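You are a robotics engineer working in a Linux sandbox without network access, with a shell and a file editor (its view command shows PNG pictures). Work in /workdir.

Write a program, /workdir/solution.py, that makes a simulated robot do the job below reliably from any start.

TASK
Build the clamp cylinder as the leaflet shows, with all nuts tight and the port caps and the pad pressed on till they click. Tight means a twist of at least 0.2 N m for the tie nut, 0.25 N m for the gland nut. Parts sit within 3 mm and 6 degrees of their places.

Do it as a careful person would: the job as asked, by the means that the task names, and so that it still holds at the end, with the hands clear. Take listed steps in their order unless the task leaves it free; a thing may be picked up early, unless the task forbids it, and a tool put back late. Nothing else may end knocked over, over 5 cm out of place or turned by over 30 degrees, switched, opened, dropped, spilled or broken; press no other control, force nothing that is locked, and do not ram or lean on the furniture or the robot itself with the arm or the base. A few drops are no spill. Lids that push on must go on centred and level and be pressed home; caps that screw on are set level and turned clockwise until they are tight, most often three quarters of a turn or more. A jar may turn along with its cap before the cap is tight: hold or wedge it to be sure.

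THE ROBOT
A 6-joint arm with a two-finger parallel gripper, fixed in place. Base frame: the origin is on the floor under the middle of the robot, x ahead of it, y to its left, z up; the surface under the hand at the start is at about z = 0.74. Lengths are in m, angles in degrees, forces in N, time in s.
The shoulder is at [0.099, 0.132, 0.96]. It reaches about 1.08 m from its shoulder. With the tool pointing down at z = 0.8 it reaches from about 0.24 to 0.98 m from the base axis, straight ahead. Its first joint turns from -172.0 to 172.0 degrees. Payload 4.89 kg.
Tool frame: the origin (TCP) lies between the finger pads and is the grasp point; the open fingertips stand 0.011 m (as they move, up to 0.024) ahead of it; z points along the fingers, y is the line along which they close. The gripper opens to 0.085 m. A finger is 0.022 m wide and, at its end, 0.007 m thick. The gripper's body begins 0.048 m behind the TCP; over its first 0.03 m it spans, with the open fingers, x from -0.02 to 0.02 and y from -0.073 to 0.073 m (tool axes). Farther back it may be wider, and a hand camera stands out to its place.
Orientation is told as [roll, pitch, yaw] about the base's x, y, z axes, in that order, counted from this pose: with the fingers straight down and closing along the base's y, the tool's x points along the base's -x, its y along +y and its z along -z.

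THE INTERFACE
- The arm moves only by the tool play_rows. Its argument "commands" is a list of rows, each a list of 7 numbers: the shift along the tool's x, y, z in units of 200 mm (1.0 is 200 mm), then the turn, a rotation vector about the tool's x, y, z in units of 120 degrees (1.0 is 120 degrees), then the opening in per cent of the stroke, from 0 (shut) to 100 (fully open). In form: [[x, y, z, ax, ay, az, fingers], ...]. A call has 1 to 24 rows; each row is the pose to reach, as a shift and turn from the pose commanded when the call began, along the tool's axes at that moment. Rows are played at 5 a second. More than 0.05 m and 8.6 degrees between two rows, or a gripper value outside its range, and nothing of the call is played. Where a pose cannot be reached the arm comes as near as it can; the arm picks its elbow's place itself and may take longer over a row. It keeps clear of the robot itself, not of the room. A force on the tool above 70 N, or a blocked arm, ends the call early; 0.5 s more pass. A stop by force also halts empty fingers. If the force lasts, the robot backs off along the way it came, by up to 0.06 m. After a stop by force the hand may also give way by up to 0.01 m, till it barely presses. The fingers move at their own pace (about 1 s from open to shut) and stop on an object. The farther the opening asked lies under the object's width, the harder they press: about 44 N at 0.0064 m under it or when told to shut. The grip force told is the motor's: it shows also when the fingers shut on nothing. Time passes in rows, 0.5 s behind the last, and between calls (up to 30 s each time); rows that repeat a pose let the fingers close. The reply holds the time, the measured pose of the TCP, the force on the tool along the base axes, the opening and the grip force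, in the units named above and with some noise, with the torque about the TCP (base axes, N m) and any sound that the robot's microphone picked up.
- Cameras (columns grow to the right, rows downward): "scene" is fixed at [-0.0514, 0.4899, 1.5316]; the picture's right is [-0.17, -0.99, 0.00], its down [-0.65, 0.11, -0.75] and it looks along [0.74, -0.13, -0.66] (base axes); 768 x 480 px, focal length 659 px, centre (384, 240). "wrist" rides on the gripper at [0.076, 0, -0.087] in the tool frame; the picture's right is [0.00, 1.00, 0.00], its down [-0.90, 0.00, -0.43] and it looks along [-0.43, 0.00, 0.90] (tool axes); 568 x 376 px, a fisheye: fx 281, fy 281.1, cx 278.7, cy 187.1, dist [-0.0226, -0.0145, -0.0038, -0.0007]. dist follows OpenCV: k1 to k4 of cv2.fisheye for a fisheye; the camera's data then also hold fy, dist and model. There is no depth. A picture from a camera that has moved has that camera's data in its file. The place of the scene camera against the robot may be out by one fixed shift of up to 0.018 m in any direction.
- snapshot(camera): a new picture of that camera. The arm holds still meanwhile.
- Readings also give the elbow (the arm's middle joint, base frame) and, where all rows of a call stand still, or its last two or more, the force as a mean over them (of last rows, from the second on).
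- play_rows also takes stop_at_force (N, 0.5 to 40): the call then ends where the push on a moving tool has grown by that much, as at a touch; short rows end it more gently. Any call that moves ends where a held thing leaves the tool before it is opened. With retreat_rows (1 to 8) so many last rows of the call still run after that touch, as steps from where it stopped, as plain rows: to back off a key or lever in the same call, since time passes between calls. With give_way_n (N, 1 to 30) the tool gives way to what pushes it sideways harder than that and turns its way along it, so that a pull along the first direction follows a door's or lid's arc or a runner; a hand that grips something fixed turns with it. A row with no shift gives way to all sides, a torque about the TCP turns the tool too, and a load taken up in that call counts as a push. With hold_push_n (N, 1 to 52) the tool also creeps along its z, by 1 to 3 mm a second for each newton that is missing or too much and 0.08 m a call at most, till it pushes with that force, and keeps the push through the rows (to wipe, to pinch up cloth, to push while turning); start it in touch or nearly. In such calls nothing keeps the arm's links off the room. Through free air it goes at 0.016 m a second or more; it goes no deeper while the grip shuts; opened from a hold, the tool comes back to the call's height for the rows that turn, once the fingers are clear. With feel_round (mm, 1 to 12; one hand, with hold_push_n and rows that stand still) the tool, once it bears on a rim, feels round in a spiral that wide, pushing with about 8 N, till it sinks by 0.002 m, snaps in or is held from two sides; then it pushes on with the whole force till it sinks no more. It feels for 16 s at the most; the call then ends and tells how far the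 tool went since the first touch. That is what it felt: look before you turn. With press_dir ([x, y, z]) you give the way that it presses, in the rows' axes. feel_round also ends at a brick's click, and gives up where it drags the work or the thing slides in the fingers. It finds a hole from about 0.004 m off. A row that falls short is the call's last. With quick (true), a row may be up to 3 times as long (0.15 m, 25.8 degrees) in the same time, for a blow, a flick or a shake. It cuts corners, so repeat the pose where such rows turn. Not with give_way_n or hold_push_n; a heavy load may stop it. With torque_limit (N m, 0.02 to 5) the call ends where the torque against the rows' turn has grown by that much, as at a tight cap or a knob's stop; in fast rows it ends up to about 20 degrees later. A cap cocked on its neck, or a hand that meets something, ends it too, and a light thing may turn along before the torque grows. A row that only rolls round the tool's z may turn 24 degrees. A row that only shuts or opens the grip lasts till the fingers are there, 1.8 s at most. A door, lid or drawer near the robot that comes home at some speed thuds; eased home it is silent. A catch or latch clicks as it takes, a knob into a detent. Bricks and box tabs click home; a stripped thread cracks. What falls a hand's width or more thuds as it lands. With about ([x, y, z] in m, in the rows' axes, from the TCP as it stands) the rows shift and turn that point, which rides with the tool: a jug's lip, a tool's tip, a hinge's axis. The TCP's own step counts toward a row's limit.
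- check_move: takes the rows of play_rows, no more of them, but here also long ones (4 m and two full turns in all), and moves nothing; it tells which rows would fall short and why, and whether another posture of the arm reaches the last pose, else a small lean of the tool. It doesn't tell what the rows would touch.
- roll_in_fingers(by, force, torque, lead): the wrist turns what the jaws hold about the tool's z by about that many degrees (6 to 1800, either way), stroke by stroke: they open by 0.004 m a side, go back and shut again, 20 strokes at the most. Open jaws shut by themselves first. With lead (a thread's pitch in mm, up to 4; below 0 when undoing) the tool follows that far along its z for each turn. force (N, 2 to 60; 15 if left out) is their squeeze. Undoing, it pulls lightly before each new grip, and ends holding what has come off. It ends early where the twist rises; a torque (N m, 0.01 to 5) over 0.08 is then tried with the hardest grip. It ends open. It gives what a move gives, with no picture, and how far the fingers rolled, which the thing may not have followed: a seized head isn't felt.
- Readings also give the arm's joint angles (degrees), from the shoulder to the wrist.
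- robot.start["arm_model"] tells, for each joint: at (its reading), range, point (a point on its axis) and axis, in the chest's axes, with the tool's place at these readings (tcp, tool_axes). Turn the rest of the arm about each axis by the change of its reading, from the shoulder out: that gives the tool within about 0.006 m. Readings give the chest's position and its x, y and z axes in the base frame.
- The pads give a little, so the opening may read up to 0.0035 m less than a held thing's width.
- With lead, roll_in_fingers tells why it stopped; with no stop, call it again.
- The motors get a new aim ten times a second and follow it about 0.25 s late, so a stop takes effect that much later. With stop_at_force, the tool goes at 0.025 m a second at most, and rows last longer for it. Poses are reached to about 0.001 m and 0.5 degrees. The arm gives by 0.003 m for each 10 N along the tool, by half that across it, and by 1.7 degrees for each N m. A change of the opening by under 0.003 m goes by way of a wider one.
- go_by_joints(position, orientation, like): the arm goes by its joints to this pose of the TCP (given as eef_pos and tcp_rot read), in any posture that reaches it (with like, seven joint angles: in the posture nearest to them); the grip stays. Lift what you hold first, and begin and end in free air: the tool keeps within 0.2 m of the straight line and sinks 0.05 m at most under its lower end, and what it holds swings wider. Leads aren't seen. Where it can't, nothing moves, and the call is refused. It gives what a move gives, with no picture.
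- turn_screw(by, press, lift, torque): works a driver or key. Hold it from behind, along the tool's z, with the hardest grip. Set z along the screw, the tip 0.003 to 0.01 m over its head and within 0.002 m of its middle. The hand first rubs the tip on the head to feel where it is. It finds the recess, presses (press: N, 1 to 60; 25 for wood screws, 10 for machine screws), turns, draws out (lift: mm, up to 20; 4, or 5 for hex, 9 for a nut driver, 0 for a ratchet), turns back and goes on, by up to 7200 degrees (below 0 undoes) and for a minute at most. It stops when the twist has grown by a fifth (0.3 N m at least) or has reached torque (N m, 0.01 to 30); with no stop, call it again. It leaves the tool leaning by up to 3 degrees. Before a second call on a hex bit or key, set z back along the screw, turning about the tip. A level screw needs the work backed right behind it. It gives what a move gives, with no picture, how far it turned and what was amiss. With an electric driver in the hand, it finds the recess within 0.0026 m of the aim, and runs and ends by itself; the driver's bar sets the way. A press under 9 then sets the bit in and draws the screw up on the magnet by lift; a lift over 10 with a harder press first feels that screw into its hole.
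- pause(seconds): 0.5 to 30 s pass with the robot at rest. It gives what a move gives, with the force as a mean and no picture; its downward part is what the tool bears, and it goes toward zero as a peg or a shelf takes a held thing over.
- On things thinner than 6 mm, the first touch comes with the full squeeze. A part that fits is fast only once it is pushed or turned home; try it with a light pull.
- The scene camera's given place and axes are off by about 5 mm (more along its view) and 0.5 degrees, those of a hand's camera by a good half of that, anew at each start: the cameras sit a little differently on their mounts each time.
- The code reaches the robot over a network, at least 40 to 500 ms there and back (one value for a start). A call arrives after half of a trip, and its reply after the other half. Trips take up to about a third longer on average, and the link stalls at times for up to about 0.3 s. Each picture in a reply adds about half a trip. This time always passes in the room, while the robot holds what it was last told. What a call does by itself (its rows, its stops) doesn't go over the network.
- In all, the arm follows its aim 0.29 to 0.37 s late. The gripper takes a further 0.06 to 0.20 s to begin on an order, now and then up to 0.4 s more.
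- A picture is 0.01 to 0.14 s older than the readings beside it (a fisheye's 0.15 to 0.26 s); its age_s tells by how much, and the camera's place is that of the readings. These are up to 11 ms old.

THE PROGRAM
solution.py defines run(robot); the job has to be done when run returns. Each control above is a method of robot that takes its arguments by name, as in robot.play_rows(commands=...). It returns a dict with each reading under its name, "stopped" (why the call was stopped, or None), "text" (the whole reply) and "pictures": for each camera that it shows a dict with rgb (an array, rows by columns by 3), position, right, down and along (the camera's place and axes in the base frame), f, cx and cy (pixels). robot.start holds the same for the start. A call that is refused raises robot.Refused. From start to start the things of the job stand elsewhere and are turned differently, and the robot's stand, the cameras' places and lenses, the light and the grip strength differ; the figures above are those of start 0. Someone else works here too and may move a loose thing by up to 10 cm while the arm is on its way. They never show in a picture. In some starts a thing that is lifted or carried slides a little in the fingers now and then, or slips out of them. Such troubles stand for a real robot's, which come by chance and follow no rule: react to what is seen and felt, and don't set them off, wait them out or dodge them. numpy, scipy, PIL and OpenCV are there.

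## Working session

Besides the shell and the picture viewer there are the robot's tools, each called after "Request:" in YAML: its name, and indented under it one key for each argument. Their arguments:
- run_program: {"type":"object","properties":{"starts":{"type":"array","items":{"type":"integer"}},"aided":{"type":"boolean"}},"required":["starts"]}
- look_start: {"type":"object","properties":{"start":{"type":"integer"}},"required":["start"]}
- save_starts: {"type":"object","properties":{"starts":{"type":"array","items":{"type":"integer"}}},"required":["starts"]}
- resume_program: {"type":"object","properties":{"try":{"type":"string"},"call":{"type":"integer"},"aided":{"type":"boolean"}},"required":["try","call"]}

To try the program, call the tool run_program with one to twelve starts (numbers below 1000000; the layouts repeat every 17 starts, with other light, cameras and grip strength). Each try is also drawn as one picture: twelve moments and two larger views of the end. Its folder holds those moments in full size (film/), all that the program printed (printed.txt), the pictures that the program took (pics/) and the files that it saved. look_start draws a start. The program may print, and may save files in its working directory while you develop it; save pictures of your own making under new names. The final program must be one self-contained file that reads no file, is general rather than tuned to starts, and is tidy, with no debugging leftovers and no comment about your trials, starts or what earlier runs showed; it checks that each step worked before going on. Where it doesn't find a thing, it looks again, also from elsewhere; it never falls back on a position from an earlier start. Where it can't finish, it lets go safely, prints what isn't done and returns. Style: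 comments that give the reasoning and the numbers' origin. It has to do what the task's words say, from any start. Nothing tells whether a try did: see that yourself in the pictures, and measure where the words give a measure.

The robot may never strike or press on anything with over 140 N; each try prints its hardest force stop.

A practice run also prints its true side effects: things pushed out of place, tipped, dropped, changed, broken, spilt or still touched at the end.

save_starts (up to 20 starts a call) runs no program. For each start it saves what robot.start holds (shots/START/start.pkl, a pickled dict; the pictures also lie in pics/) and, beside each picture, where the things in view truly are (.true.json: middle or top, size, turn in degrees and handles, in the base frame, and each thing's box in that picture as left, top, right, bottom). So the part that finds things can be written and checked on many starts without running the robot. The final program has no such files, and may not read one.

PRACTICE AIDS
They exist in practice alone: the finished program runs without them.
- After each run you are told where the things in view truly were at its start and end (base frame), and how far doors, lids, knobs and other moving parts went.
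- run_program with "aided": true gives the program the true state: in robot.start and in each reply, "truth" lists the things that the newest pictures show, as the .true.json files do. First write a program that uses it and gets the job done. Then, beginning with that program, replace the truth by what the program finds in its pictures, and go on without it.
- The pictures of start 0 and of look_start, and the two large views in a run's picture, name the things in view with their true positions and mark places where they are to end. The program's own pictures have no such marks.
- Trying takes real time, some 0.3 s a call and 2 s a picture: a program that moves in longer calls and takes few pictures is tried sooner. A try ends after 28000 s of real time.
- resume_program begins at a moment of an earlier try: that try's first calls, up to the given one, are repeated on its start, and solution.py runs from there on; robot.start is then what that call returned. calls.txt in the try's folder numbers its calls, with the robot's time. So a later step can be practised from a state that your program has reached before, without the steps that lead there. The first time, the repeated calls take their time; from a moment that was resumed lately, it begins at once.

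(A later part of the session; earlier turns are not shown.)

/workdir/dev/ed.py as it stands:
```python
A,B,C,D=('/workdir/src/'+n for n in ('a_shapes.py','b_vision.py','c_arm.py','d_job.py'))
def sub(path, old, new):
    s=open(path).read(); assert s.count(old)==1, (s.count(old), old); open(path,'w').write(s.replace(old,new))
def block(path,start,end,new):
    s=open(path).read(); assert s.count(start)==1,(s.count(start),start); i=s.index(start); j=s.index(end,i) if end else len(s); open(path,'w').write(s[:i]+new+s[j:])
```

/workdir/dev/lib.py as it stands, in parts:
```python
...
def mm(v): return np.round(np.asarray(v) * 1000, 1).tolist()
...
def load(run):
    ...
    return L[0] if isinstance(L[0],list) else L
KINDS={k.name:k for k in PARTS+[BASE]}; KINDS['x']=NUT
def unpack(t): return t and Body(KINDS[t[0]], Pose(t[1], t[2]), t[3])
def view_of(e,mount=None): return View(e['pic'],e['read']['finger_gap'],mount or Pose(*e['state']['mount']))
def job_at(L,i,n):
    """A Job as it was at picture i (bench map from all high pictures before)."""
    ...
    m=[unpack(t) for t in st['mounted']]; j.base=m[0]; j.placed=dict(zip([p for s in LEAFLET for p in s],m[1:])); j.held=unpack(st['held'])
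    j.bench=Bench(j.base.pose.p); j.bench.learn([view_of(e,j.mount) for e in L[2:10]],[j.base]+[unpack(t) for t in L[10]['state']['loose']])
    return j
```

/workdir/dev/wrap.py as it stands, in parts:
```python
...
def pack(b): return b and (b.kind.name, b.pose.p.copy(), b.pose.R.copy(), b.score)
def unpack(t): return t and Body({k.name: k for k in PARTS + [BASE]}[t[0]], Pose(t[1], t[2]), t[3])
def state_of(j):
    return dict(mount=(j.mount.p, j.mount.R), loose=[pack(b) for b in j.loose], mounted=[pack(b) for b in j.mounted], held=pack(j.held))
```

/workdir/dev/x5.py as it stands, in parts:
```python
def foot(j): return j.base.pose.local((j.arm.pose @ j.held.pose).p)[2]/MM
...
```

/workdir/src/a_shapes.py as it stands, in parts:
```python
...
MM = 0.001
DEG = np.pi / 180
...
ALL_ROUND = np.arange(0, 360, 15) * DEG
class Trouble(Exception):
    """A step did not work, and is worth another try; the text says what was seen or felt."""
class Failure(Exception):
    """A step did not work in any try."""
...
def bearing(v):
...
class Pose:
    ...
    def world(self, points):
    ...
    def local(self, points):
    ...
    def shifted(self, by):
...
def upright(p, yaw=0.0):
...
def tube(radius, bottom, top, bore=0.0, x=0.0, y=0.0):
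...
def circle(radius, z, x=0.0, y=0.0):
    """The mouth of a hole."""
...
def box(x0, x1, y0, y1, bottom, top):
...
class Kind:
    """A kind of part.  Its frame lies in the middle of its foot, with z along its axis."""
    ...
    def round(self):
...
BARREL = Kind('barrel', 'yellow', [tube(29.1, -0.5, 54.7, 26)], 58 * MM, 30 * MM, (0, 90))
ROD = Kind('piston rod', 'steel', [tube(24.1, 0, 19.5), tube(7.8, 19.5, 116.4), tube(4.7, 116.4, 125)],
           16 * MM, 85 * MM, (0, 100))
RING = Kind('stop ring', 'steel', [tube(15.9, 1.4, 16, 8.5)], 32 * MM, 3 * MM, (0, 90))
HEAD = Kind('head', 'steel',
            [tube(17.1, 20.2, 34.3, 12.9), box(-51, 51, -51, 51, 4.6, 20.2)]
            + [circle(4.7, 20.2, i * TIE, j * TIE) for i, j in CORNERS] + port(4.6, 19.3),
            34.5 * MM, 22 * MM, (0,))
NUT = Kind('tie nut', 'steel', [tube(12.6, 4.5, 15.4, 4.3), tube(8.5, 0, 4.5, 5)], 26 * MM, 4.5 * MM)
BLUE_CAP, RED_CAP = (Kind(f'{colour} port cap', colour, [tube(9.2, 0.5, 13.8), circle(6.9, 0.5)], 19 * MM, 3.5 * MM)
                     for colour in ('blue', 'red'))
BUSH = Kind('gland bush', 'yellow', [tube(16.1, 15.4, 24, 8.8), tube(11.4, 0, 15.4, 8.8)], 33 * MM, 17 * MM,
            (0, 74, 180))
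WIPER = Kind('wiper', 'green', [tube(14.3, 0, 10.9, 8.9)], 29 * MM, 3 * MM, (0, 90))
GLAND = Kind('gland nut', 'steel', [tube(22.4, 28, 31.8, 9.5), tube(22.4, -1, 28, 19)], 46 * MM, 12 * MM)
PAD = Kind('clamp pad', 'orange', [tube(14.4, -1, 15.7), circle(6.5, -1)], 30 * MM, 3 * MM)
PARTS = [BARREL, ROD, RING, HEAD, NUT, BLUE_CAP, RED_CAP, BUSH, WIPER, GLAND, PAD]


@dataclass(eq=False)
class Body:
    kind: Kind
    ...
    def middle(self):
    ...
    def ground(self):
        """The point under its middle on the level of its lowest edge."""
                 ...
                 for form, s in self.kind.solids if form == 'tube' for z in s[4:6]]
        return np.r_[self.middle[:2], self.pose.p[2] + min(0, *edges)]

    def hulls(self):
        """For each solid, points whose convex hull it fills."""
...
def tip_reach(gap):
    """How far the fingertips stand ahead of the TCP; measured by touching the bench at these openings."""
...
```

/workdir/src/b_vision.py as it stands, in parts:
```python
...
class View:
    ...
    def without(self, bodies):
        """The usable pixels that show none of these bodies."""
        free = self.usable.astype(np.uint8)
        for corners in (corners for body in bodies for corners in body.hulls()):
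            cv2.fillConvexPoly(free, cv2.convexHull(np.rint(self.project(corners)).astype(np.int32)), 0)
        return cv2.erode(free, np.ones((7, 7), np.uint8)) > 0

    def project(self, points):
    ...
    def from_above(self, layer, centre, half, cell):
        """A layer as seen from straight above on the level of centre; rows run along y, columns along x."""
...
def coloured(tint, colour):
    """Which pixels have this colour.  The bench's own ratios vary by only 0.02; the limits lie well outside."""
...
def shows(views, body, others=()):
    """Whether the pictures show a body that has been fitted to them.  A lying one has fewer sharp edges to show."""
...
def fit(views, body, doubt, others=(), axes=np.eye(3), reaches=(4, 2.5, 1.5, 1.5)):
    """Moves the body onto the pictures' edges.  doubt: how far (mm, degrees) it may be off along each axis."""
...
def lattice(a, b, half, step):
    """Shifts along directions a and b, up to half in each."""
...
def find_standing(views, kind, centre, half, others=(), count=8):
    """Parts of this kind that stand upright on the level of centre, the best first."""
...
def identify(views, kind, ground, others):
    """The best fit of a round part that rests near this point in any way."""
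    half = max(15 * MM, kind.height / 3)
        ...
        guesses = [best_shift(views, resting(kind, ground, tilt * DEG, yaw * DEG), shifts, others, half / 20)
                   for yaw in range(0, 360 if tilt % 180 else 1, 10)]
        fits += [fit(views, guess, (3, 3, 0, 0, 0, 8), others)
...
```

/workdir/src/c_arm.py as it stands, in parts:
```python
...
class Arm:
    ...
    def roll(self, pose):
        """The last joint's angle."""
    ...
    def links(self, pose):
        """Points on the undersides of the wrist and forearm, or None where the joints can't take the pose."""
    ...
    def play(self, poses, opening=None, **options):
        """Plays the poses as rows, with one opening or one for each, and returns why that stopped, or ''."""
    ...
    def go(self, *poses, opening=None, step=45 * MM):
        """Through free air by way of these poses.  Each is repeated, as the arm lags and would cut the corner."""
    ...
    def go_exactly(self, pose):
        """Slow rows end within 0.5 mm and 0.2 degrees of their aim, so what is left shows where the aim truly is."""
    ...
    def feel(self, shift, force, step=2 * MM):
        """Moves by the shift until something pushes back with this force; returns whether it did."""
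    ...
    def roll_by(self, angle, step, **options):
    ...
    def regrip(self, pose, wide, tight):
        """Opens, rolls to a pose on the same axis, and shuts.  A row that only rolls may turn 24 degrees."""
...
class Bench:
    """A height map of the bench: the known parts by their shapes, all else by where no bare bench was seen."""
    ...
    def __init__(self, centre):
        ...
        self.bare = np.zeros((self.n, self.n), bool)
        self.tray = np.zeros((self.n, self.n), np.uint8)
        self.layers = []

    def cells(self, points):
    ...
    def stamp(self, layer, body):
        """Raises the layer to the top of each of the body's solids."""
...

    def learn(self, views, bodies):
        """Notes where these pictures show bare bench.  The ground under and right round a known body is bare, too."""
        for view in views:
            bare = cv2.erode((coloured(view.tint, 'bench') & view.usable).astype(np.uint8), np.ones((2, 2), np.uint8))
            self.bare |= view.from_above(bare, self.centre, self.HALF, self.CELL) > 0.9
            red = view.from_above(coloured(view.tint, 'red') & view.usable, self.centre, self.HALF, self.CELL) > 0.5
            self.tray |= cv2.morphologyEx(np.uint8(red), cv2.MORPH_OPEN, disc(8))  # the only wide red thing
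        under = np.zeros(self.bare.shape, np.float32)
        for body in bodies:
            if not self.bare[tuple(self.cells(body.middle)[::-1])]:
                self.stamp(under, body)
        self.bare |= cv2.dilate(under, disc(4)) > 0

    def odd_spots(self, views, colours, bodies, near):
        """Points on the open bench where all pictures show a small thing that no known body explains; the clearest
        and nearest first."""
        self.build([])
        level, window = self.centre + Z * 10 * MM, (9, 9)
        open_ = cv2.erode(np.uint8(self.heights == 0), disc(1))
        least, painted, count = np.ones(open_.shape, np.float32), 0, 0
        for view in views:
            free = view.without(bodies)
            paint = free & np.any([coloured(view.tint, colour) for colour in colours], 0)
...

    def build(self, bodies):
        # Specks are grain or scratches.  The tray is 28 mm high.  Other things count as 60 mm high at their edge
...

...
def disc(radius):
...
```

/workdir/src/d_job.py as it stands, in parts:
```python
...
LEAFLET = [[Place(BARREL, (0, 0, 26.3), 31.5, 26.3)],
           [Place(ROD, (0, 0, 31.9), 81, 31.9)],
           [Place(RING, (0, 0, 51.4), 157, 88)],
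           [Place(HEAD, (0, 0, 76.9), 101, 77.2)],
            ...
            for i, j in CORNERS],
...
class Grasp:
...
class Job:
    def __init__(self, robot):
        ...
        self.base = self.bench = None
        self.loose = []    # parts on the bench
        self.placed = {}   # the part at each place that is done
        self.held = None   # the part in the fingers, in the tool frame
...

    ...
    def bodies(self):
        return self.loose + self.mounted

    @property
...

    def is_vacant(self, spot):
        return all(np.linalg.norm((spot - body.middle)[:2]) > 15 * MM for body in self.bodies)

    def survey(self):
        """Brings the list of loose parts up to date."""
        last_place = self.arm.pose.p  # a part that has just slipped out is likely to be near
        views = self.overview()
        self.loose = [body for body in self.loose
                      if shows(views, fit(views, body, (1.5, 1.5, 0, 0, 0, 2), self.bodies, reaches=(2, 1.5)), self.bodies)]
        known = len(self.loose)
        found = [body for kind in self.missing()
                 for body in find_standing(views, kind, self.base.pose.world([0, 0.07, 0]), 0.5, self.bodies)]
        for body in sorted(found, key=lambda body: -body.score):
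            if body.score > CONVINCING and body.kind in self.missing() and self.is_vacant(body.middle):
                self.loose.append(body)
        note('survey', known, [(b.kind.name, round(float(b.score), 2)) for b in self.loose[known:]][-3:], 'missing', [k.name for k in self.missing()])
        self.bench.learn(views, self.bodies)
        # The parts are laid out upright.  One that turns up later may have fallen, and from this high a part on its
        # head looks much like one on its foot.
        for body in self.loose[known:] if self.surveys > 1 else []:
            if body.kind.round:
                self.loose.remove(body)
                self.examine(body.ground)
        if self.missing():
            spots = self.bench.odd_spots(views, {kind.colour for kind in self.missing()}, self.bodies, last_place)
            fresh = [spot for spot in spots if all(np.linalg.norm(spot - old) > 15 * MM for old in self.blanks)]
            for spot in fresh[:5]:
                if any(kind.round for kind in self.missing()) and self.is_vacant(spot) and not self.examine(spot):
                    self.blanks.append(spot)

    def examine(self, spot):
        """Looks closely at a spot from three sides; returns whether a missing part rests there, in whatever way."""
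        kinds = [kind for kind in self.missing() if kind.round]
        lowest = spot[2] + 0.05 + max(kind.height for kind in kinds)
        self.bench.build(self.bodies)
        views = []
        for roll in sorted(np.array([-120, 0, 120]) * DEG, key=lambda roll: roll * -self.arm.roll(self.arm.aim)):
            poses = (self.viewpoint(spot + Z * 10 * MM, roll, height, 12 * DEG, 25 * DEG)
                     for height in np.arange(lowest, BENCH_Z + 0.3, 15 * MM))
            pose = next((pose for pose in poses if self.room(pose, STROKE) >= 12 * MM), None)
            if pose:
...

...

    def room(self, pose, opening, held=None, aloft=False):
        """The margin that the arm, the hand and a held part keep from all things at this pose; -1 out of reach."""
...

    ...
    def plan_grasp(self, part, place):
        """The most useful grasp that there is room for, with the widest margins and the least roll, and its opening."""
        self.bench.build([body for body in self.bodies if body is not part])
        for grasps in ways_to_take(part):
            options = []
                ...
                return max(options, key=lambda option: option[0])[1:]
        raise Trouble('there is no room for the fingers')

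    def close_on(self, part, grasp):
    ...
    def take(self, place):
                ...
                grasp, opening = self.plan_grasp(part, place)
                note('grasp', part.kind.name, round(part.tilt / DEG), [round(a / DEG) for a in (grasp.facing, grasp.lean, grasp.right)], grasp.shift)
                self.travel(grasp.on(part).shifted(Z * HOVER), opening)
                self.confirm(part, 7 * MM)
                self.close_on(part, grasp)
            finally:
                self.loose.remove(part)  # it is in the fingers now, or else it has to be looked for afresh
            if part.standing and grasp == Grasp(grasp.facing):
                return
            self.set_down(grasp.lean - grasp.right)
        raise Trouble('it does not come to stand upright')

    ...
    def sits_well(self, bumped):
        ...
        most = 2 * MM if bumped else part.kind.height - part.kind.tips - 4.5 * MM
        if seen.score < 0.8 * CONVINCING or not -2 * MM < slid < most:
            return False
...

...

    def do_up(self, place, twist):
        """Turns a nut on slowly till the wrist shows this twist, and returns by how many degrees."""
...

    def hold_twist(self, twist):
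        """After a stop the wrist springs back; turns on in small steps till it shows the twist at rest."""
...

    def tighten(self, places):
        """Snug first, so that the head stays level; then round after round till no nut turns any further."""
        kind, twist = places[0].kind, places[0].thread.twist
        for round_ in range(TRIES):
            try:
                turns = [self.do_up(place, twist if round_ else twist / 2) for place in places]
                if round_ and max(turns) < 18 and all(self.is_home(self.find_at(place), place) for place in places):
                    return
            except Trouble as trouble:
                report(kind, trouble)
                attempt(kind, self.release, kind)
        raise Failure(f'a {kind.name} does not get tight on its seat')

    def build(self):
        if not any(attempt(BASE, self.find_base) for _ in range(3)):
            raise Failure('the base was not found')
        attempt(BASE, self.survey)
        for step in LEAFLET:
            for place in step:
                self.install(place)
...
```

View /workdir/v/a.png

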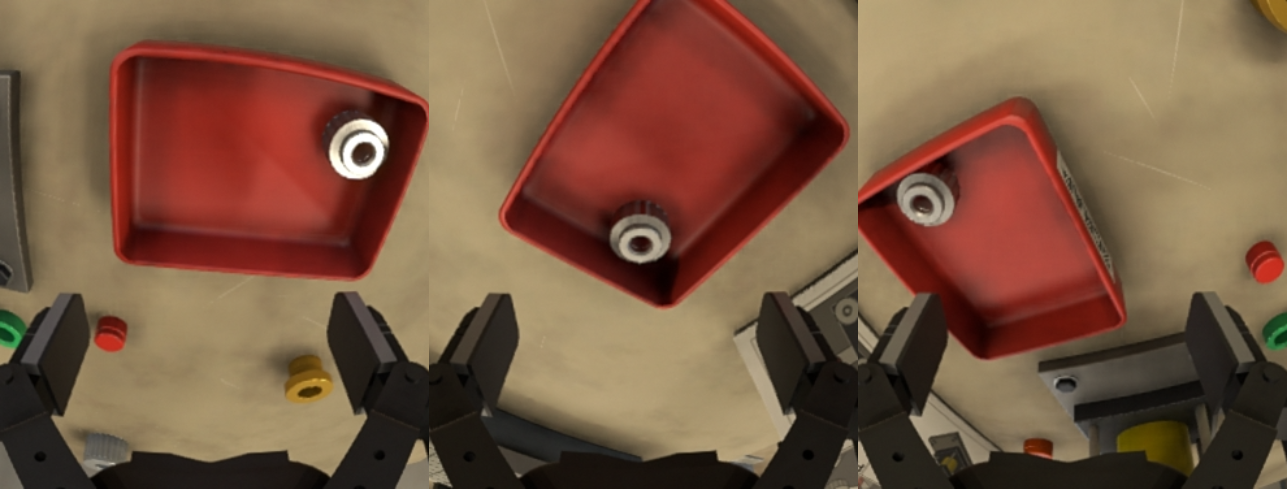

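```bash
cd /workdir && cp -r src bak/src_017 && cat > /tmp/e.py <<'EOF'
exec(open('/workdir/dev/ed.py').read())
sub(A,'''BLUE_CAP, RED_CAP = (Kind(f'{colour} port cap', colour, [tube(9.2, 0.5, 13.8), circle(6.9, 0.5)], 19 * MM, 3.5 * MM)
                     for colour in ('blue', 'red'))''','''BLUE_CAP, RED_CAP = (Kind(f'{colour} port cap', colour, [tube(9.2, 0.5, 13), circle(8.2, 14.2), circle(6.9, 0.5)],
                          19 * MM, 3.5 * MM) for colour in ('blue', 'red'))''')
sub(A,'''PARTS = [BARREL, ROD, RING, HEAD, NUT, BLUE_CAP, RED_CAP, BUSH, WIPER, GLAND, PAD]
''','''PARTS = [BARREL, ROD, RING, HEAD, NUT, BLUE_CAP, RED_CAP, BUSH, WIPER, GLAND, PAD]
TRAY = Kind('scrap tray', 'red',
            [box(-55, 55, -42.5, 42.5, 0, 3), box(-55, -52.5, -42.5, 42.5, 0, 28), box(52.5, 55, -42.5, 42.5, 0, 28),
             box(-55, 55, -42.5, -40, 0, 28), box(-55, 55, 40, 42.5, 0, 28)], rests=(0,))
''')
sub(A,"min(0, *edges)]","min([0] + edges)]")
sub(B,'''    """The best fit of a round part that rests near this point in any way."""''','''    """The best fit of a thing that rests near this point in any way."""''')
sub(B,"for yaw in range(0, 360 if tilt % 180 else 1, 10)]","for yaw in range(0, 360 if tilt % 180 or not kind.round else 1, 10)]")
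open(B,'a').write('''

def find_tray(views, centre, others):
    """The scrap tray in a list, which is empty if it is not seen.  It is the only wide red thing on the bench."""
    half, cell = 0.6, 5 * MM
    red = sum(view.from_above(coloured(view.tint, 'red') & view.usable, centre + Z * 14 * MM, half, cell)
              for view in views)
    red = cv2.GaussianBlur(red, (0, 0), 30 * MM / cell)
    row, column = np.unravel_index(red.argmax(), red.shape)
    tray = identify(views, TRAY, centre + (np.array([column, row, len(red) / 2]) - len(red) / 2) * cell, others)
    return [tray] if red.max() > 0.4 and tray.score > 0.25 else []
''')
sub(C,'''        self.tray = np.zeros((self.n, self.n), np.uint8)
''','')
sub(C,'''            red = view.from_above(coloured(view.tint, 'red') & view.usable, self.centre, self.HALF, self.CELL) > 0.5
            self.tray |= cv2.morphologyEx(np.uint8(red), cv2.MORPH_OPEN, disc(8))  # the only wide red thing
''','')
block(C,"    def build(self, bodies):","    def room(self",'''    def under(self, point, bodies):
        """The point on the bench, or on the body that stands there.  Thin walls and rods don't count."""
        layer = np.zeros(self.bare.shape, np.float32)
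        for body in bodies:
            self.stamp(layer, body)
        return np.r_[point[:2], self.centre[2] + cv2.erode(layer, disc(2))[tuple(self.cells(point)[::-1])]]

    def build(self, bodies, floor=0.0):
        """Makes the map for these bodies.  What is no higher than the floor, a level, counts as bench."""
        # Specks are grain or scratches.  Unknown things count as 60 mm high at their edge (the steel blocks) and as
        # rising like the leaflet, which leans back at 57 degrees and is 260 mm high.
        taken = cv2.morphologyEx(np.uint8(~self.bare), cv2.MORPH_OPEN, disc(2))
        taken = cv2.morphologyEx(taken, cv2.MORPH_CLOSE, disc(8))
        inside = cv2.distanceTransform(taken, cv2.DIST_L2, 5) * self.CELL
        self.heights = taken * (0.06 + 1.3 * inside).clip(0, 0.26)
        for body in bodies:
            self.stamp(self.heights, body)
        self.heights[self.heights < floor - self.centre[2] + MM] = 0
        self.layers = [cv2.dilate(self.heights, disc(round(margin / self.CELL))) for margin in self.MARGINS]

''')
sub(C,'''        self.build([])
        level, window''','''        self.build(bodies, self.centre[2] + 3 * MM)  # the tray's floor is open, too
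        level, window''')
sub(B,'''        """The usable pixels that show none of these bodies."""
        free = self.usable.astype(np.uint8)
        for corners in (corners for body in bodies for corners in body.hulls()):
            cv2.fillConvexPoly(free, cv2.convexHull(np.rint(self.project(corners)).astype(np.int32)), 0)
''','''        """The usable pixels that show none of these bodies, or no more than a thin floor."""
        free = self.usable.astype(np.uint8)
        for corners in (corners for body in bodies for corners in body.hulls() if np.ptp(corners[:, 2]) > 3.2 * MM):
            cv2.fillConvexPoly(free, cv2.convexHull(np.rint(self.project(corners)).astype(np.int32)), 0)
''')
sub(D,'''        self.loose = []    # parts on the bench
''','''        self.trays = []    # the scrap tray, if it has been seen
        self.loose = []    # parts on the bench
''')
sub(D,"        return self.loose + self.mounted\n","        return self.loose + self.mounted + self.trays\n")
block(D,"    def is_vacant(self, spot):","    def examine(self",'''    def is_vacant(self, spot):
        """Whether neither a known part nor a place on the cylinder is there; a port's collar looks like its cap."""
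        known = self.loose + [self.at(place) for step in LEAFLET for place in step]
        return all(np.linalg.norm((spot - body.middle)[:2]) > 15 * MM for body in known)

    def survey(self):
        """Brings the list of loose parts up to date."""
        last_place = self.arm.pose.p  # a part that has just slipped out is likely to be near
        views = self.overview()
        self.trays = find_tray(views, self.base.pose.p, self.mounted) or self.trays
        self.loose = [body for body in self.loose
                      if shows(views, fit(views, body, (1.5, 1.5, 0, 0, 0, 2), self.bodies), self.bodies)]
        known = len(self.loose)
        found = [body for kind in self.missing()
                 for body in find_standing(views, kind, self.base.pose.world([0, 0.07, 0]), 0.5, self.bodies)]
        for body in sorted(found, key=lambda body: -body.score):
            if body.score > CONVINCING and body.kind in self.missing() and self.is_vacant(body.middle):
                self.loose.append(body)
        note('survey', known, [(b.kind.name, round(float(b.score), 2)) for b in self.loose[known:]][-3:], 'missing', [k.name for k in self.missing()], 'tray', [(mm(self.base.pose.local(t.pose.p)), round(t.score, 2)) for t in self.trays])
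        self.bench.learn(views, self.bodies)
        # The parts are laid out upright.  One that turns up later may have fallen, and from this high a part on its
        # head looks much like one on its foot.
        for body in self.loose[known:] if self.surveys > 1 else []:
            if body.kind.round:
                self.loose.remove(body)
                self.examine(body.ground)
        if self.missing():
            self.search(views, last_place)

    def search(self, views, near):
        """Looks for the missing parts on the flat tops of the cylinder, and wherever the bench looks odd."""
        spots = self.bench.odd_spots(views, {kind.colour for kind in self.missing()}, self.bodies, near)
        for kind, level in product(self.missing(), np.array([10.7, 25.5, 97]) * MM):  # foot plate, block and head
            for body in find_standing(views, kind, self.base.pose.p + Z * level, 0.11, self.bodies, 4):
                if body.score > CONVINCING and abs(self.bench.under(body.middle, self.mounted)[2] - body.pose.p[2]) < 2 * MM:
                    spots.insert(0, body.ground)
        fresh = [spot for spot in spots if all(np.linalg.norm(spot - old) > 15 * MM for old in self.blanks)]
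        for spot in fresh[:5]:
            if any(kind.round for kind in self.missing()) and self.is_vacant(spot) and not self.examine(spot):
                self.blanks.append(spot)

''')
sub(D,'''        lowest = spot[2] + 0.05 + max(kind.height for kind in kinds)
''','''        spot = self.bench.under(spot, self.mounted + self.trays)
        lowest = spot[2] + 0.05 + max(kind.height for kind in kinds)
''')
sub(D,'''        """The most useful grasp that there is room for, with the widest margins and the least roll, and its opening."""
        self.bench.build([body for body in self.bodies if body is not part])
''','''        """The most useful grasp that there is room for, with the widest margins and the least roll, and its opening."""
        self.bench.build([body for body in self.bodies if body is not part], part.ground[2])
''')
sub(D,'''        raise Trouble('there is no room for the fingers')
''','''        return None, None

    def plan_drag(self, part):
        """A pose with the shut fingertips on top of the part, and the shortest shift that takes it into the open."""
        self.bench.build([body for body in self.bodies if body is not part], part.ground[2])
        skin = np.vstack(list(part.hulls()))
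        top = np.r_[part.middle[:2], skin[:, 2].max()]
        # Leaning fingertips touch with their lower edge, 11 mm from their middle.
        poses = [Pose(top - axes @ [11 * MM * np.sign(lean), 0, tip_reach(0)], axes)
                 for lean, facing in product(np.array([0, 20, -20, 35, -35]) * DEG, ALL_ROUND)
                 for axes in [Grasp(facing, lean).axes]]
        poses = [pose for pose in poses if self.room(pose, 0) > 0 and self.arm.links(pose.shifted(Z * HOVER)) is not None]
        poses.sort(key=lambda pose: 20 * pose.R[2, 2] - min(self.room(pose, 0) / MM, 7.5) + abs(self.arm.roll(pose)))
        for shift in sorted(lattice(X, Y, 32 * MM, 8 * MM), key=np.linalg.norm):
            there = Body(part.kind, part.pose.shifted(shift))
            if (self.bench.room(skin + shift) >= 7 * MM and self.bench.room(np.array([part.ground + shift / 2])) > 0
                    and any(self.room_for(grasp, there, 8 * MM) >= 5 * MM
                            for grasps in ways_to_take(there) for grasp in grasps if not grasp.shift)):
                for pose in poses:
                    if self.room(pose.shifted(shift), 0) > 0:
                        return pose, shift
        raise Trouble('there is no room for the fingers')

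    def drag(self, part):
        """Draws a part out of a nook by the pads' friction on its top, and returns where it should be now."""
        pose, shift = self.plan_drag(part)
        note('drag', part.kind.name, 'lean', round(np.arccos(-pose.R[2, 2]) / DEG), mm(shift))
        self.travel(pose.shifted(Z * 30 * MM), 0)
        self.arm.feel(-Z * 38 * MM, 3)
        self.arm.play([self.arm.aim.shifted(-Z * MM)] * 2)  # the arm's give turns 1 mm into 3 N
        self.arm.feel(shift, 15, 3 * MM)
        self.arm.go(self.arm.aim.shifted(Z * 30 * MM))
        return part.ground + shift
''')
sub(D,'''                note('grasp', part.kind.name, round(part.tilt / DEG), [round(a / DEG) for a in (grasp.facing, grasp.lean, grasp.right)], grasp.shift)
                self.travel(grasp.on(part).shifted(Z * HOVER), opening)
                self.confirm(part, 7 * MM)
                self.close_on(part, grasp)
            finally:
                self.loose.remove(part)  # it is in the fingers now, or else it has to be looked for afresh
            if part.standing and grasp == Grasp(grasp.facing):
                return
            self.set_down(grasp.lean - grasp.right)
''','''                if grasp:
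                    note('grasp', part.kind.name, round(part.tilt / DEG), [round(a / DEG) for a in (grasp.facing, grasp.lean, grasp.right)], grasp.shift)
                    self.travel(grasp.on(part).shifted(Z * HOVER), opening)
                    self.confirm(part, 7 * MM)
                    self.close_on(part, grasp)
                else:
                    spot = self.drag(part)
            finally:
                self.loose.remove(part)  # it is in the fingers now, or else it has to be looked for afresh
            if not grasp:
                self.examine(spot)
            elif part.standing and grasp == Grasp(grasp.facing):
                return
            else:
                self.set_down(grasp.lean - grasp.right)
''')
sub(D,"if seen.score < 0.8 * CONVINCING or not","if seen.score < 0.2 or not")
block(D,"    def do_up(self","    def hold_twist",'''    def do_up(self, place, twist, pace):
        """Turns a nut on by this angle a row till the wrist shows the twist, and returns by how many degrees."""
        wide, swing_, turned = place.kind.width + 7 * MM, place.thread.swing * DEG, 0.0
        # The fingers slip round a nut till they lie on two of its flats.  Taking it again where they were let go
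        # makes the angle the nut's own.
        rolled = self.let_go.get(place, -1)
        grasp = self.on_nut(place, 100, rolled)
        self.travel(grasp.shifted(Z * (place.kind.height + 12 * MM)), wide)
        self.arm.go_exactly(grasp.shifted(Z * (place.kind.height + 2 * MM)))
        if self.arm.feel(grasp.p - self.arm.aim.p, 6, 3 * MM):
            raise Trouble('the fingers met something on the way down')
        while turned < place.thread.turn * DEG:
            self.arm.regrip(grasp, wide, 0)
            if abs(self.arm.gap - place.kind.width) > 4 * MM:
                raise Trouble('it is not between the fingers')
            # A grip under 26 N slips before the whole margin is reached, and has to do with less of it.
            goal = twist * np.clip(self.arm.reading['gripper_force'] / 26, 0.88, 1)
            tight = self.arm.roll_by((1 - rolled) * swing_, pace, torque_limit=goal) and self.hold_twist(goal)
            stroke = self.arm.roll(self.arm.pose) - self.arm.roll(grasp)
            turned += stroke
            if tight:
                self.let_go[place] = np.clip(rolled + (stroke - 5 * DEG) / swing_, -1, 0.95)  # 5: the pads' give
                self.release(place.kind)
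                note('did up', round(turned / DEG, 1))
                return turned / DEG
            rolled, grasp = -1, self.on_nut(place, 100, -1)
        raise Trouble('it turns on and on')

''')
block(D,"    def tighten(self, places):","    def build(self):",'''    def tighten(self, places):
        """Snug first, so that the head stays level.  Then round after round, as each nut eases its neighbours: till
        none turns any further, which takes three rounds at most (after that only the fingers slip)."""
        kind, twist = places[0].kind, places[0].thread.twist
        rounds = 0
        for _ in range(TRIES):
            try:
                # The arm follows 0.3 s late: at 1.5 degrees a row it goes on by only 2 degrees after a stop.
                turns = [self.do_up(place, *((twist, 1.5 * DEG) if rounds else (twist / 2, 6 * DEG))) for place in places]
                settled = rounds >= 3 or (rounds and max(turns) < 18)
                if settled and all(self.is_home(self.find_at(place), place) for place in places):
                    return
                rounds += 1
            except Trouble as trouble:
                report(kind, trouble)
                attempt(kind, self.release, kind)
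        raise Failure(f'a {kind.name} does not get tight on its seat')

''')
EOF
python3 /tmp/e.py && sed -i 's/for k in PARTS+\[BASE\]/for k in PARTS+[BASE,TRAY]/' dev/lib.py && sed -i 's/for k in PARTS + \[BASE\]/for k in PARTS + [BASE, TRAY]/; s/held=pack(j.held))/held=pack(j.held), trays=[pack(b) for b in j.trays])/' dev/wrap.py && cat > /tmp/t.py <<'EOF'
exec(open('/workdir/dev/lib.py').read())
def note(*a): pass
for run in sorted(glob.glob('/workdir/runs/01[567]*')):
    run=run.split('/')[-1]; L=load(run)
    if len(L)<12: continue
    st=L[10]['state']; base=unpack(st['mounted'][0]); views=[view_of(e,Pose(*st['mount'])) for e in L[6:10]]; t0=time.time()
    T=[t for e in L[6:10] for t in e['truth'] or [] if t['name']=='scrap tray']; r=find_tray(views,base.pose.p,[base])
    print(run,[(mm(b.pose.p-T[0]['centre']) if T else mm(base.pose.local(b.pose.p)),round((bearing(b.pose.R[:,0])/DEG-(T[0]['yaw'] if T else 0)+90)%180-90,1),round(b.score,2)) for b in r],round(time.time()-t0,1))
EOF
python3 /tmp/t.py
```

```text
015_start10 [([0.8, -0.1, -14.1], np.float64(0.3), np.float64(0.55))] 4.8
015_start11 [([0.9, 0.7, -14.3], np.float64(0.3), np.float64(0.53))] 4.1
015_start12 [([-0.6, -0.5, -14.7], np.float64(0.4), np.float64(0.53))] 4.9
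015_start14 [([0.8, -0.4, -14.6], np.float64(0.3), np.float64(0.54))] 4.6
015_start15 [([0.0, -0.3, -14.3], np.float64(0.4), np.float64(0.52))] 3.8
015_start4 [([-0.5, 0.4, -14.2], np.float64(0.8), np.float64(0.5))] 4.2
015_start6 [([1.4, 1.2, -14.6], np.float64(0.7), np.float64(0.53))] 3.7
015_start8 [([0.0, 1.2, -14.4], np.float64(0.6), np.float64(0.52))] 3.5
016_start1 [([2.1, -1.2, -14.0], np.float64(0.9), np.float64(0.51))] 3.7
016_start11 [([1.0, 1.1, -14.5], np.float64(0.2), np.float64(0.52))] 3.5
016_start14 [([0.8, -0.4, -14.2], np.float64(0.4), np.float64(0.55))] 3.7
016_start2 [([0.4, 1.1, -14.7], np.float64(0.4), np.float64(0.53))] 3.7
017_start0 [([0.5, 0.8, -14.4], np.float64(0.2), np.float64(0.53))] 4.8
017_start13 [([1.8, 0.0, -14.5], np.float64(1.0), np.float64(0.48))] 4.8
017_start3 [([0.4, -0.2, -14.2], np.float64(0.3), np.float64(0.53))] 4.8
017_start8 [([-0.6, 0.5, -14.3], np.float64(1.2), np.float64(0.51))] 4.8
```

```bash
cd /workdir && cat > /tmp/e.py <<'EOF'
exec(open('/workdir/dev/ed.py').read())
sub('/workdir/dev/lib.py',"""    j.bench=Bench(j.base.pose.p); j.bench.learn([view_of(e,j.mount) for e in L[2:10]],[j.base]+[unpack(t) for t in L[10]['state']['loose']])
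""","""    T0=find_tray([view_of(e,j.mount) for e in L[6:10]],j.base.pose.p,[j.base]); j.trays=[unpack(t) for t in st['trays']] if st.get('trays') else T0
    j.bench=Bench(j.base.pose.p); j.bench.learn([view_of(e,j.mount) for e in L[2:10]],[j.base]+T0+[unpack(t) for t in L[10]['state']['loose']])
""")
EOF
python3 /tmp/e.py; cat > /tmp/t.py <<'EOF'
exec(open('/workdir/dev/lib.py').read())
L=load('017_start8'); j=job_at(L,54,8); views=[view_of(e) for e in L[54:58]]; j.overview=lambda:views; j.surveys=3
it=iter([view_of(L[i]) for i in (58,59,60)]); j.look=lambda:next(it); j.travel=lambda *a:None
j.survey()
part=[b for b in j.loose if b.kind is NUT][0]
print(j.plan_grasp(part,None)); t0=time.time(); p,s=j.plan_drag(part); print(mm(j.base.pose.local(p.p)),p.R.round(2),mm(s),time.time()-t0)
j.loose.remove(part); print([mm(j.base.pose.local(s)) for s in j.bench.odd_spots(views,{'steel'},j.bodies,j.base.pose.p)[:4]])
j.examine=lambda s:print('ex',mm(j.base.pose.local(s))); t0=time.time(); j.search(views,part.middle); print(time.time()-t0)
j.bench.build(j.bodies); cv2.imwrite('/workdir/v/a.png',cv2.resize(np.uint8(255*(j.bench.heights/0.26)**0.4),None,fx=1.5,fy=1.5,interpolation=0))
EOF
python3 /tmp/t.py
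```

```text
   # fits scrap tray [(0, 0, 0.51, 0.28), (0, 0, 0.51, 0.28), (0, 0, 0.46, 0.25), (0, 0, 0.46, 0.25)]
   # fits scrap tray [(0, 0, 0.4, 0.25), (0, 0, 0.4, 0.25), (0, 0, 0.4, 0.25), (0, 0, 0.4, 0.25)]
   # survey 6 [('tie nut', 0.53)] missing [] tray [([-202.6, -39.0, 0.0], np.float64(0.4))]
   # fits tie nut [(180, 0, 0.54, 0.36), (0, 0, 0.37, 0.22), (90, 138, 0.18, 0.13), (90, 172, 0.19, 0.12)]
   # examined [-236.4, -55.7] tie nut tilt 180 at [-237.1, -55.8, 10.7] score 0.54 close 0.36 colour 0.99
(None, None)
[-237.1, -57.9, 44.6] [[-0.   -1.    0.  ]
 [-0.94  0.    0.34]
 [-0.34  0.   -0.94]] [-16.0, -8.0, -0.0] 1.6195764541625977
[[-232.7, -54.3, 0.0], [-25.6, -204.9, 0.0], [-143.0, -177.1, 0.0], [-205.7, -241.9, 0.0]]
ex [-232.7, -54.3, 0.0]
ex [-143.0, -177.1, 0.0]
ex [-25.6, -204.9, 0.0]
ex [-205.7, -241.9, 0.0]
ex [-273.5, -314.2, 0.0]
6.287625551223755
```

View /workdir/v/a.png

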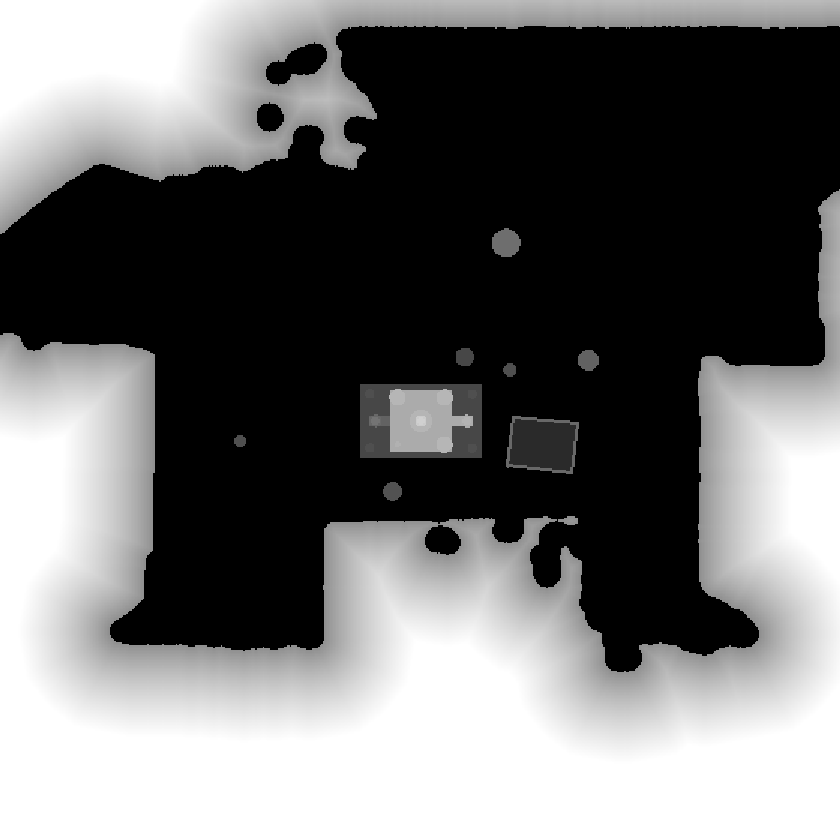

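```bash
cd /workdir && cat > /tmp/v.py <<'EOF'
exec(open('/workdir/dev/lib.py').read())
ims=[]
for run,idx in [('017_start8',(3,6,9)),('015_start6',(4,6,9))]:
    L=load(run); row=[]
    for i in idx:
        v=view_of(L[i],Pose(*L[10]['state']['mount'])); m=cv2.erode((coloured(v.tint,'bench')&v.usable).astype(np.uint8),np.ones((2,2),np.uint8))>0
        im=v.rgb[...,::-1].copy(); im[m]=im[m]*0.6+np.array([0,100,0]); row.append(im)
    ims.append(np.hstack(row))
cv2.imwrite('/workdir/v/a.png',np.vstack(ims))
EOF
python3 /tmp/v.py
```

```text
(no output)
```

View /workdir/v/a.png

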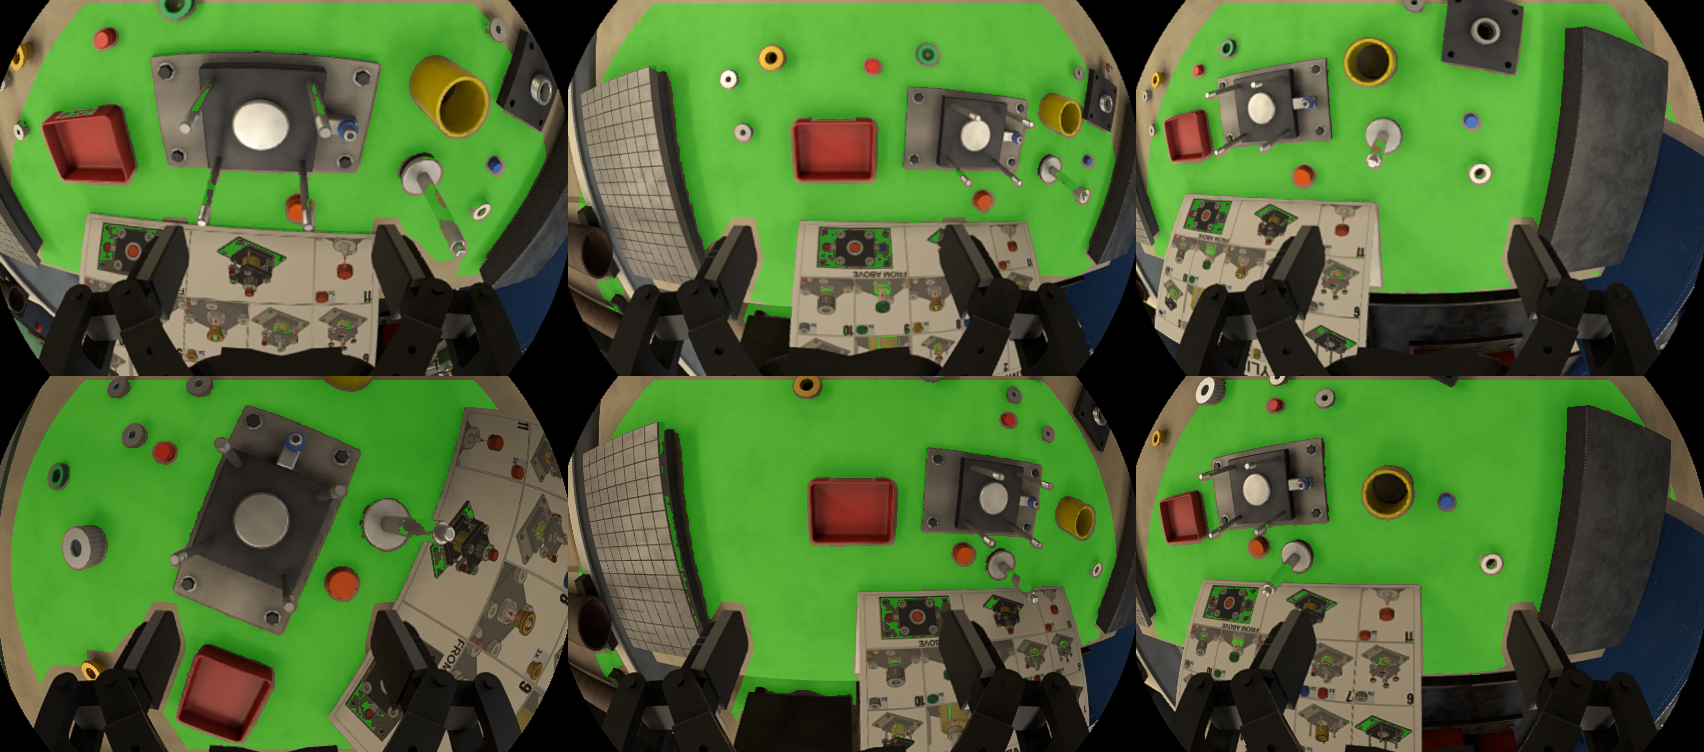

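```bash
cd /workdir && cat > /tmp/p.py <<'EOF'
exec(open('/workdir/dev/lib.py').read())
def note(*a): pass
ims=[]
for run in sorted(glob.glob('/workdir/runs/01[4567]*')):
    run=run.split('/')[-1]; L=load(run)
    if len(L)<12 or run in ('015_start8','016_start11','016_start14') or not L[10]['state']['loose']: continue
    j=job_at(L,10,int(run.split('start')[1])); out=[]
    if len(ims)<8: j.bench.build(j.bodies); ims.append(cv2.resize(np.uint8(255*(j.bench.heights/0.26)**0.6),(400,400)))
    for place in [p for s in LEAFLET for p in s]:
        P=[b for b in j.loose if b.kind is place.kind]
        if not P: continue
        part=min(P,key=lambda b:np.linalg.norm(b.pose.p-j.arm.shoulder)); g,o=j.plan_grasp(part,place)
        if not g or g!=Grasp(g.facing): out.append((part.kind.name[:8],g and round(g.lean/DEG),g and g.shift))
        j.loose.remove(part); j.placed[place]=j.at(place)
    print(run,out)
cv2.imwrite('/workdir/v/a.png',np.vstack([np.hstack(ims[:4]),np.hstack(ims[4:8])]))
EOF
python3 /tmp/p.py > /tmp/before.txt; cat > /tmp/e.py <<'EOF'
exec(open('/workdir/dev/ed.py').read())
block(C,"    def learn(self","    def odd_spots",'''    def learn(self, views, bodies):
        """Notes where these pictures show bare bench.  The ground under and right round a known body is bare, too."""
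        for view in views:
            bare = cv2.erode(np.uint8(coloured(view.tint, 'bench') & view.usable), np.ones((2, 2), np.uint8))
            _, patches = cv2.connectedComponents(bare)
            bare *= np.bincount(patches.ravel())[patches] > 2500  # the leaflet's pictures have small beige patches
            self.bare |= view.from_above(bare, self.centre, self.HALF, self.CELL) > 0.9
        under = np.zeros(self.bare.shape, np.float32)
        for body in bodies:
            if not self.bare[tuple(self.cells(body.middle)[::-1])]:
                self.stamp(under, body)
        self.bare |= cv2.dilate(under, disc(4)) > 0
        # Specks are grain or scratches.  Anything else counts as 60 mm high, as the steel blocks are, and as rising
        # away from the base like the leaflet, which leans back at 57 degrees and is 265 mm high.
        taken = cv2.morphologyEx(np.float32(~self.bare), cv2.MORPH_OPEN, disc(2))
        taken = cv2.morphologyEx(taken, cv2.MORPH_CLOSE, disc(8))
        rays = cv2.warpPolar(taken, (self.n, 1440), (self.n / 2,) * 2, self.n, cv2.WARP_FILL_OUTLIERS)
        depth = cv2.warpPolar(rays.cumsum(1), taken.shape, (self.n / 2,) * 2, self.n,
                              cv2.WARP_INVERSE_MAP | cv2.WARP_FILL_OUTLIERS) * self.CELL
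        self.unknown = taken * (0.012 + 1.6 * cv2.dilate(depth, disc(3))).clip(0.06, 0.265)

''')
block(C,"        # Specks are grain or scratches.  Unknown things","        for body in bodies:\n            self.stamp(self.heights",'''        self.heights = self.unknown.copy()
''')
sub(C,'''        self.layers = []
''','''        self.unknown = self.heights = self.layers = None
''')
EOF
python3 /tmp/e.py; python3 /tmp/p.py > /tmp/after.txt; cat /tmp/before.txt; echo; diff /tmp/before.txt /tmp/after.txt
```

```text
Traceback (most recent call last):
  File "/tmp/p.py", line 6, in <module>
    if len(L)<12 or run in ('015_start8','016_start11','016_start14') or not L[10]['state']['loose']: continue
                                                                             ~~~~~~~~~~~~~~^^^^^^^^^
TypeError: 'NoneType' object is not subscriptable
Traceback (most recent call last):
  File "/tmp/p.py", line 6, in <module>
    if len(L)<12 or run in ('015_start8','016_start11','016_start14') or not L[10]['state']['loose']: continue
                                                                             ~~~~~~~~~~~~~~^^^^^^^^^
TypeError: 'NoneType' object is not subscriptable
```

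View /workdir/v/a.png

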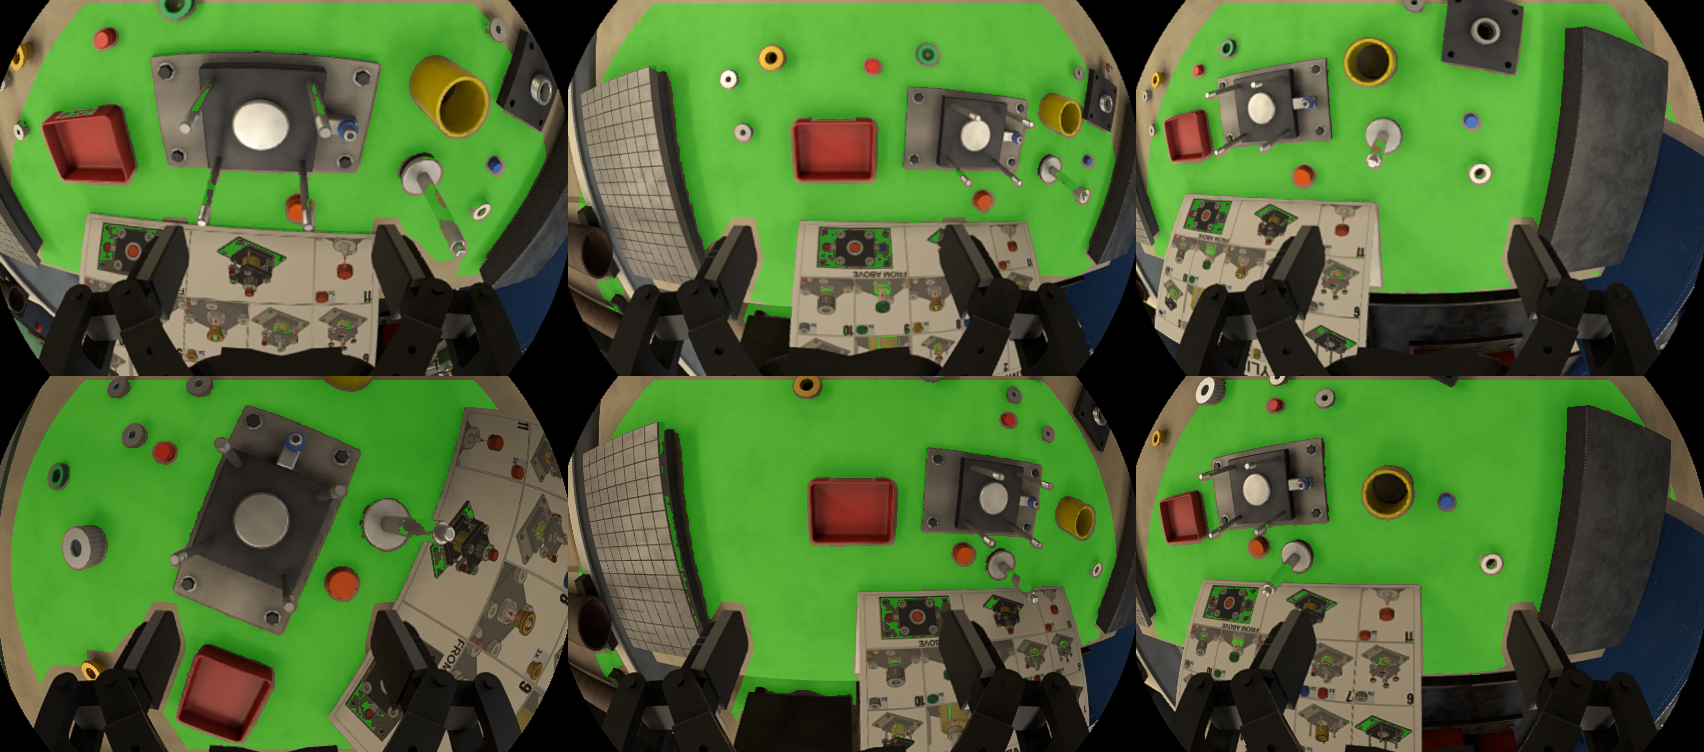

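```bash
cd /workdir && sed -i "s/01\[4567\]/01[567]/; s/ or run in ('015_start8','016_start11','016_start14')/ or run in ('015_start8','016_start11','016_start14')/" /tmp/p.py && cp /tmp/p.py dev/plans.py && python3 dev/plans.py
```

```text
015_start10 [('blue por', 27, 0)]
015_start11 [('wiper', -12, 0)]
015_start12 [('clamp pa', 20, 0)]
015_start14 [('red port', 20, 0), ('clamp pa', 12, 0)]
015_start15 []
015_start4 [('tie nut', 20, 0), ('gland nu', 20, 0)]
015_start6 [('clamp pa', -12, 0)]
016_start1 []
016_start2 [('tie nut', -12, 0)]
017_start0 []
017_start13 [('tie nut', -12, 0), ('gland bu', 12, 0)]
017_start3 [('tie nut', -12, 0), ('tie nut', -12, 0)]
017_start8 [('tie nut', 12, 0), ('tie nut', 20, 0)]
```

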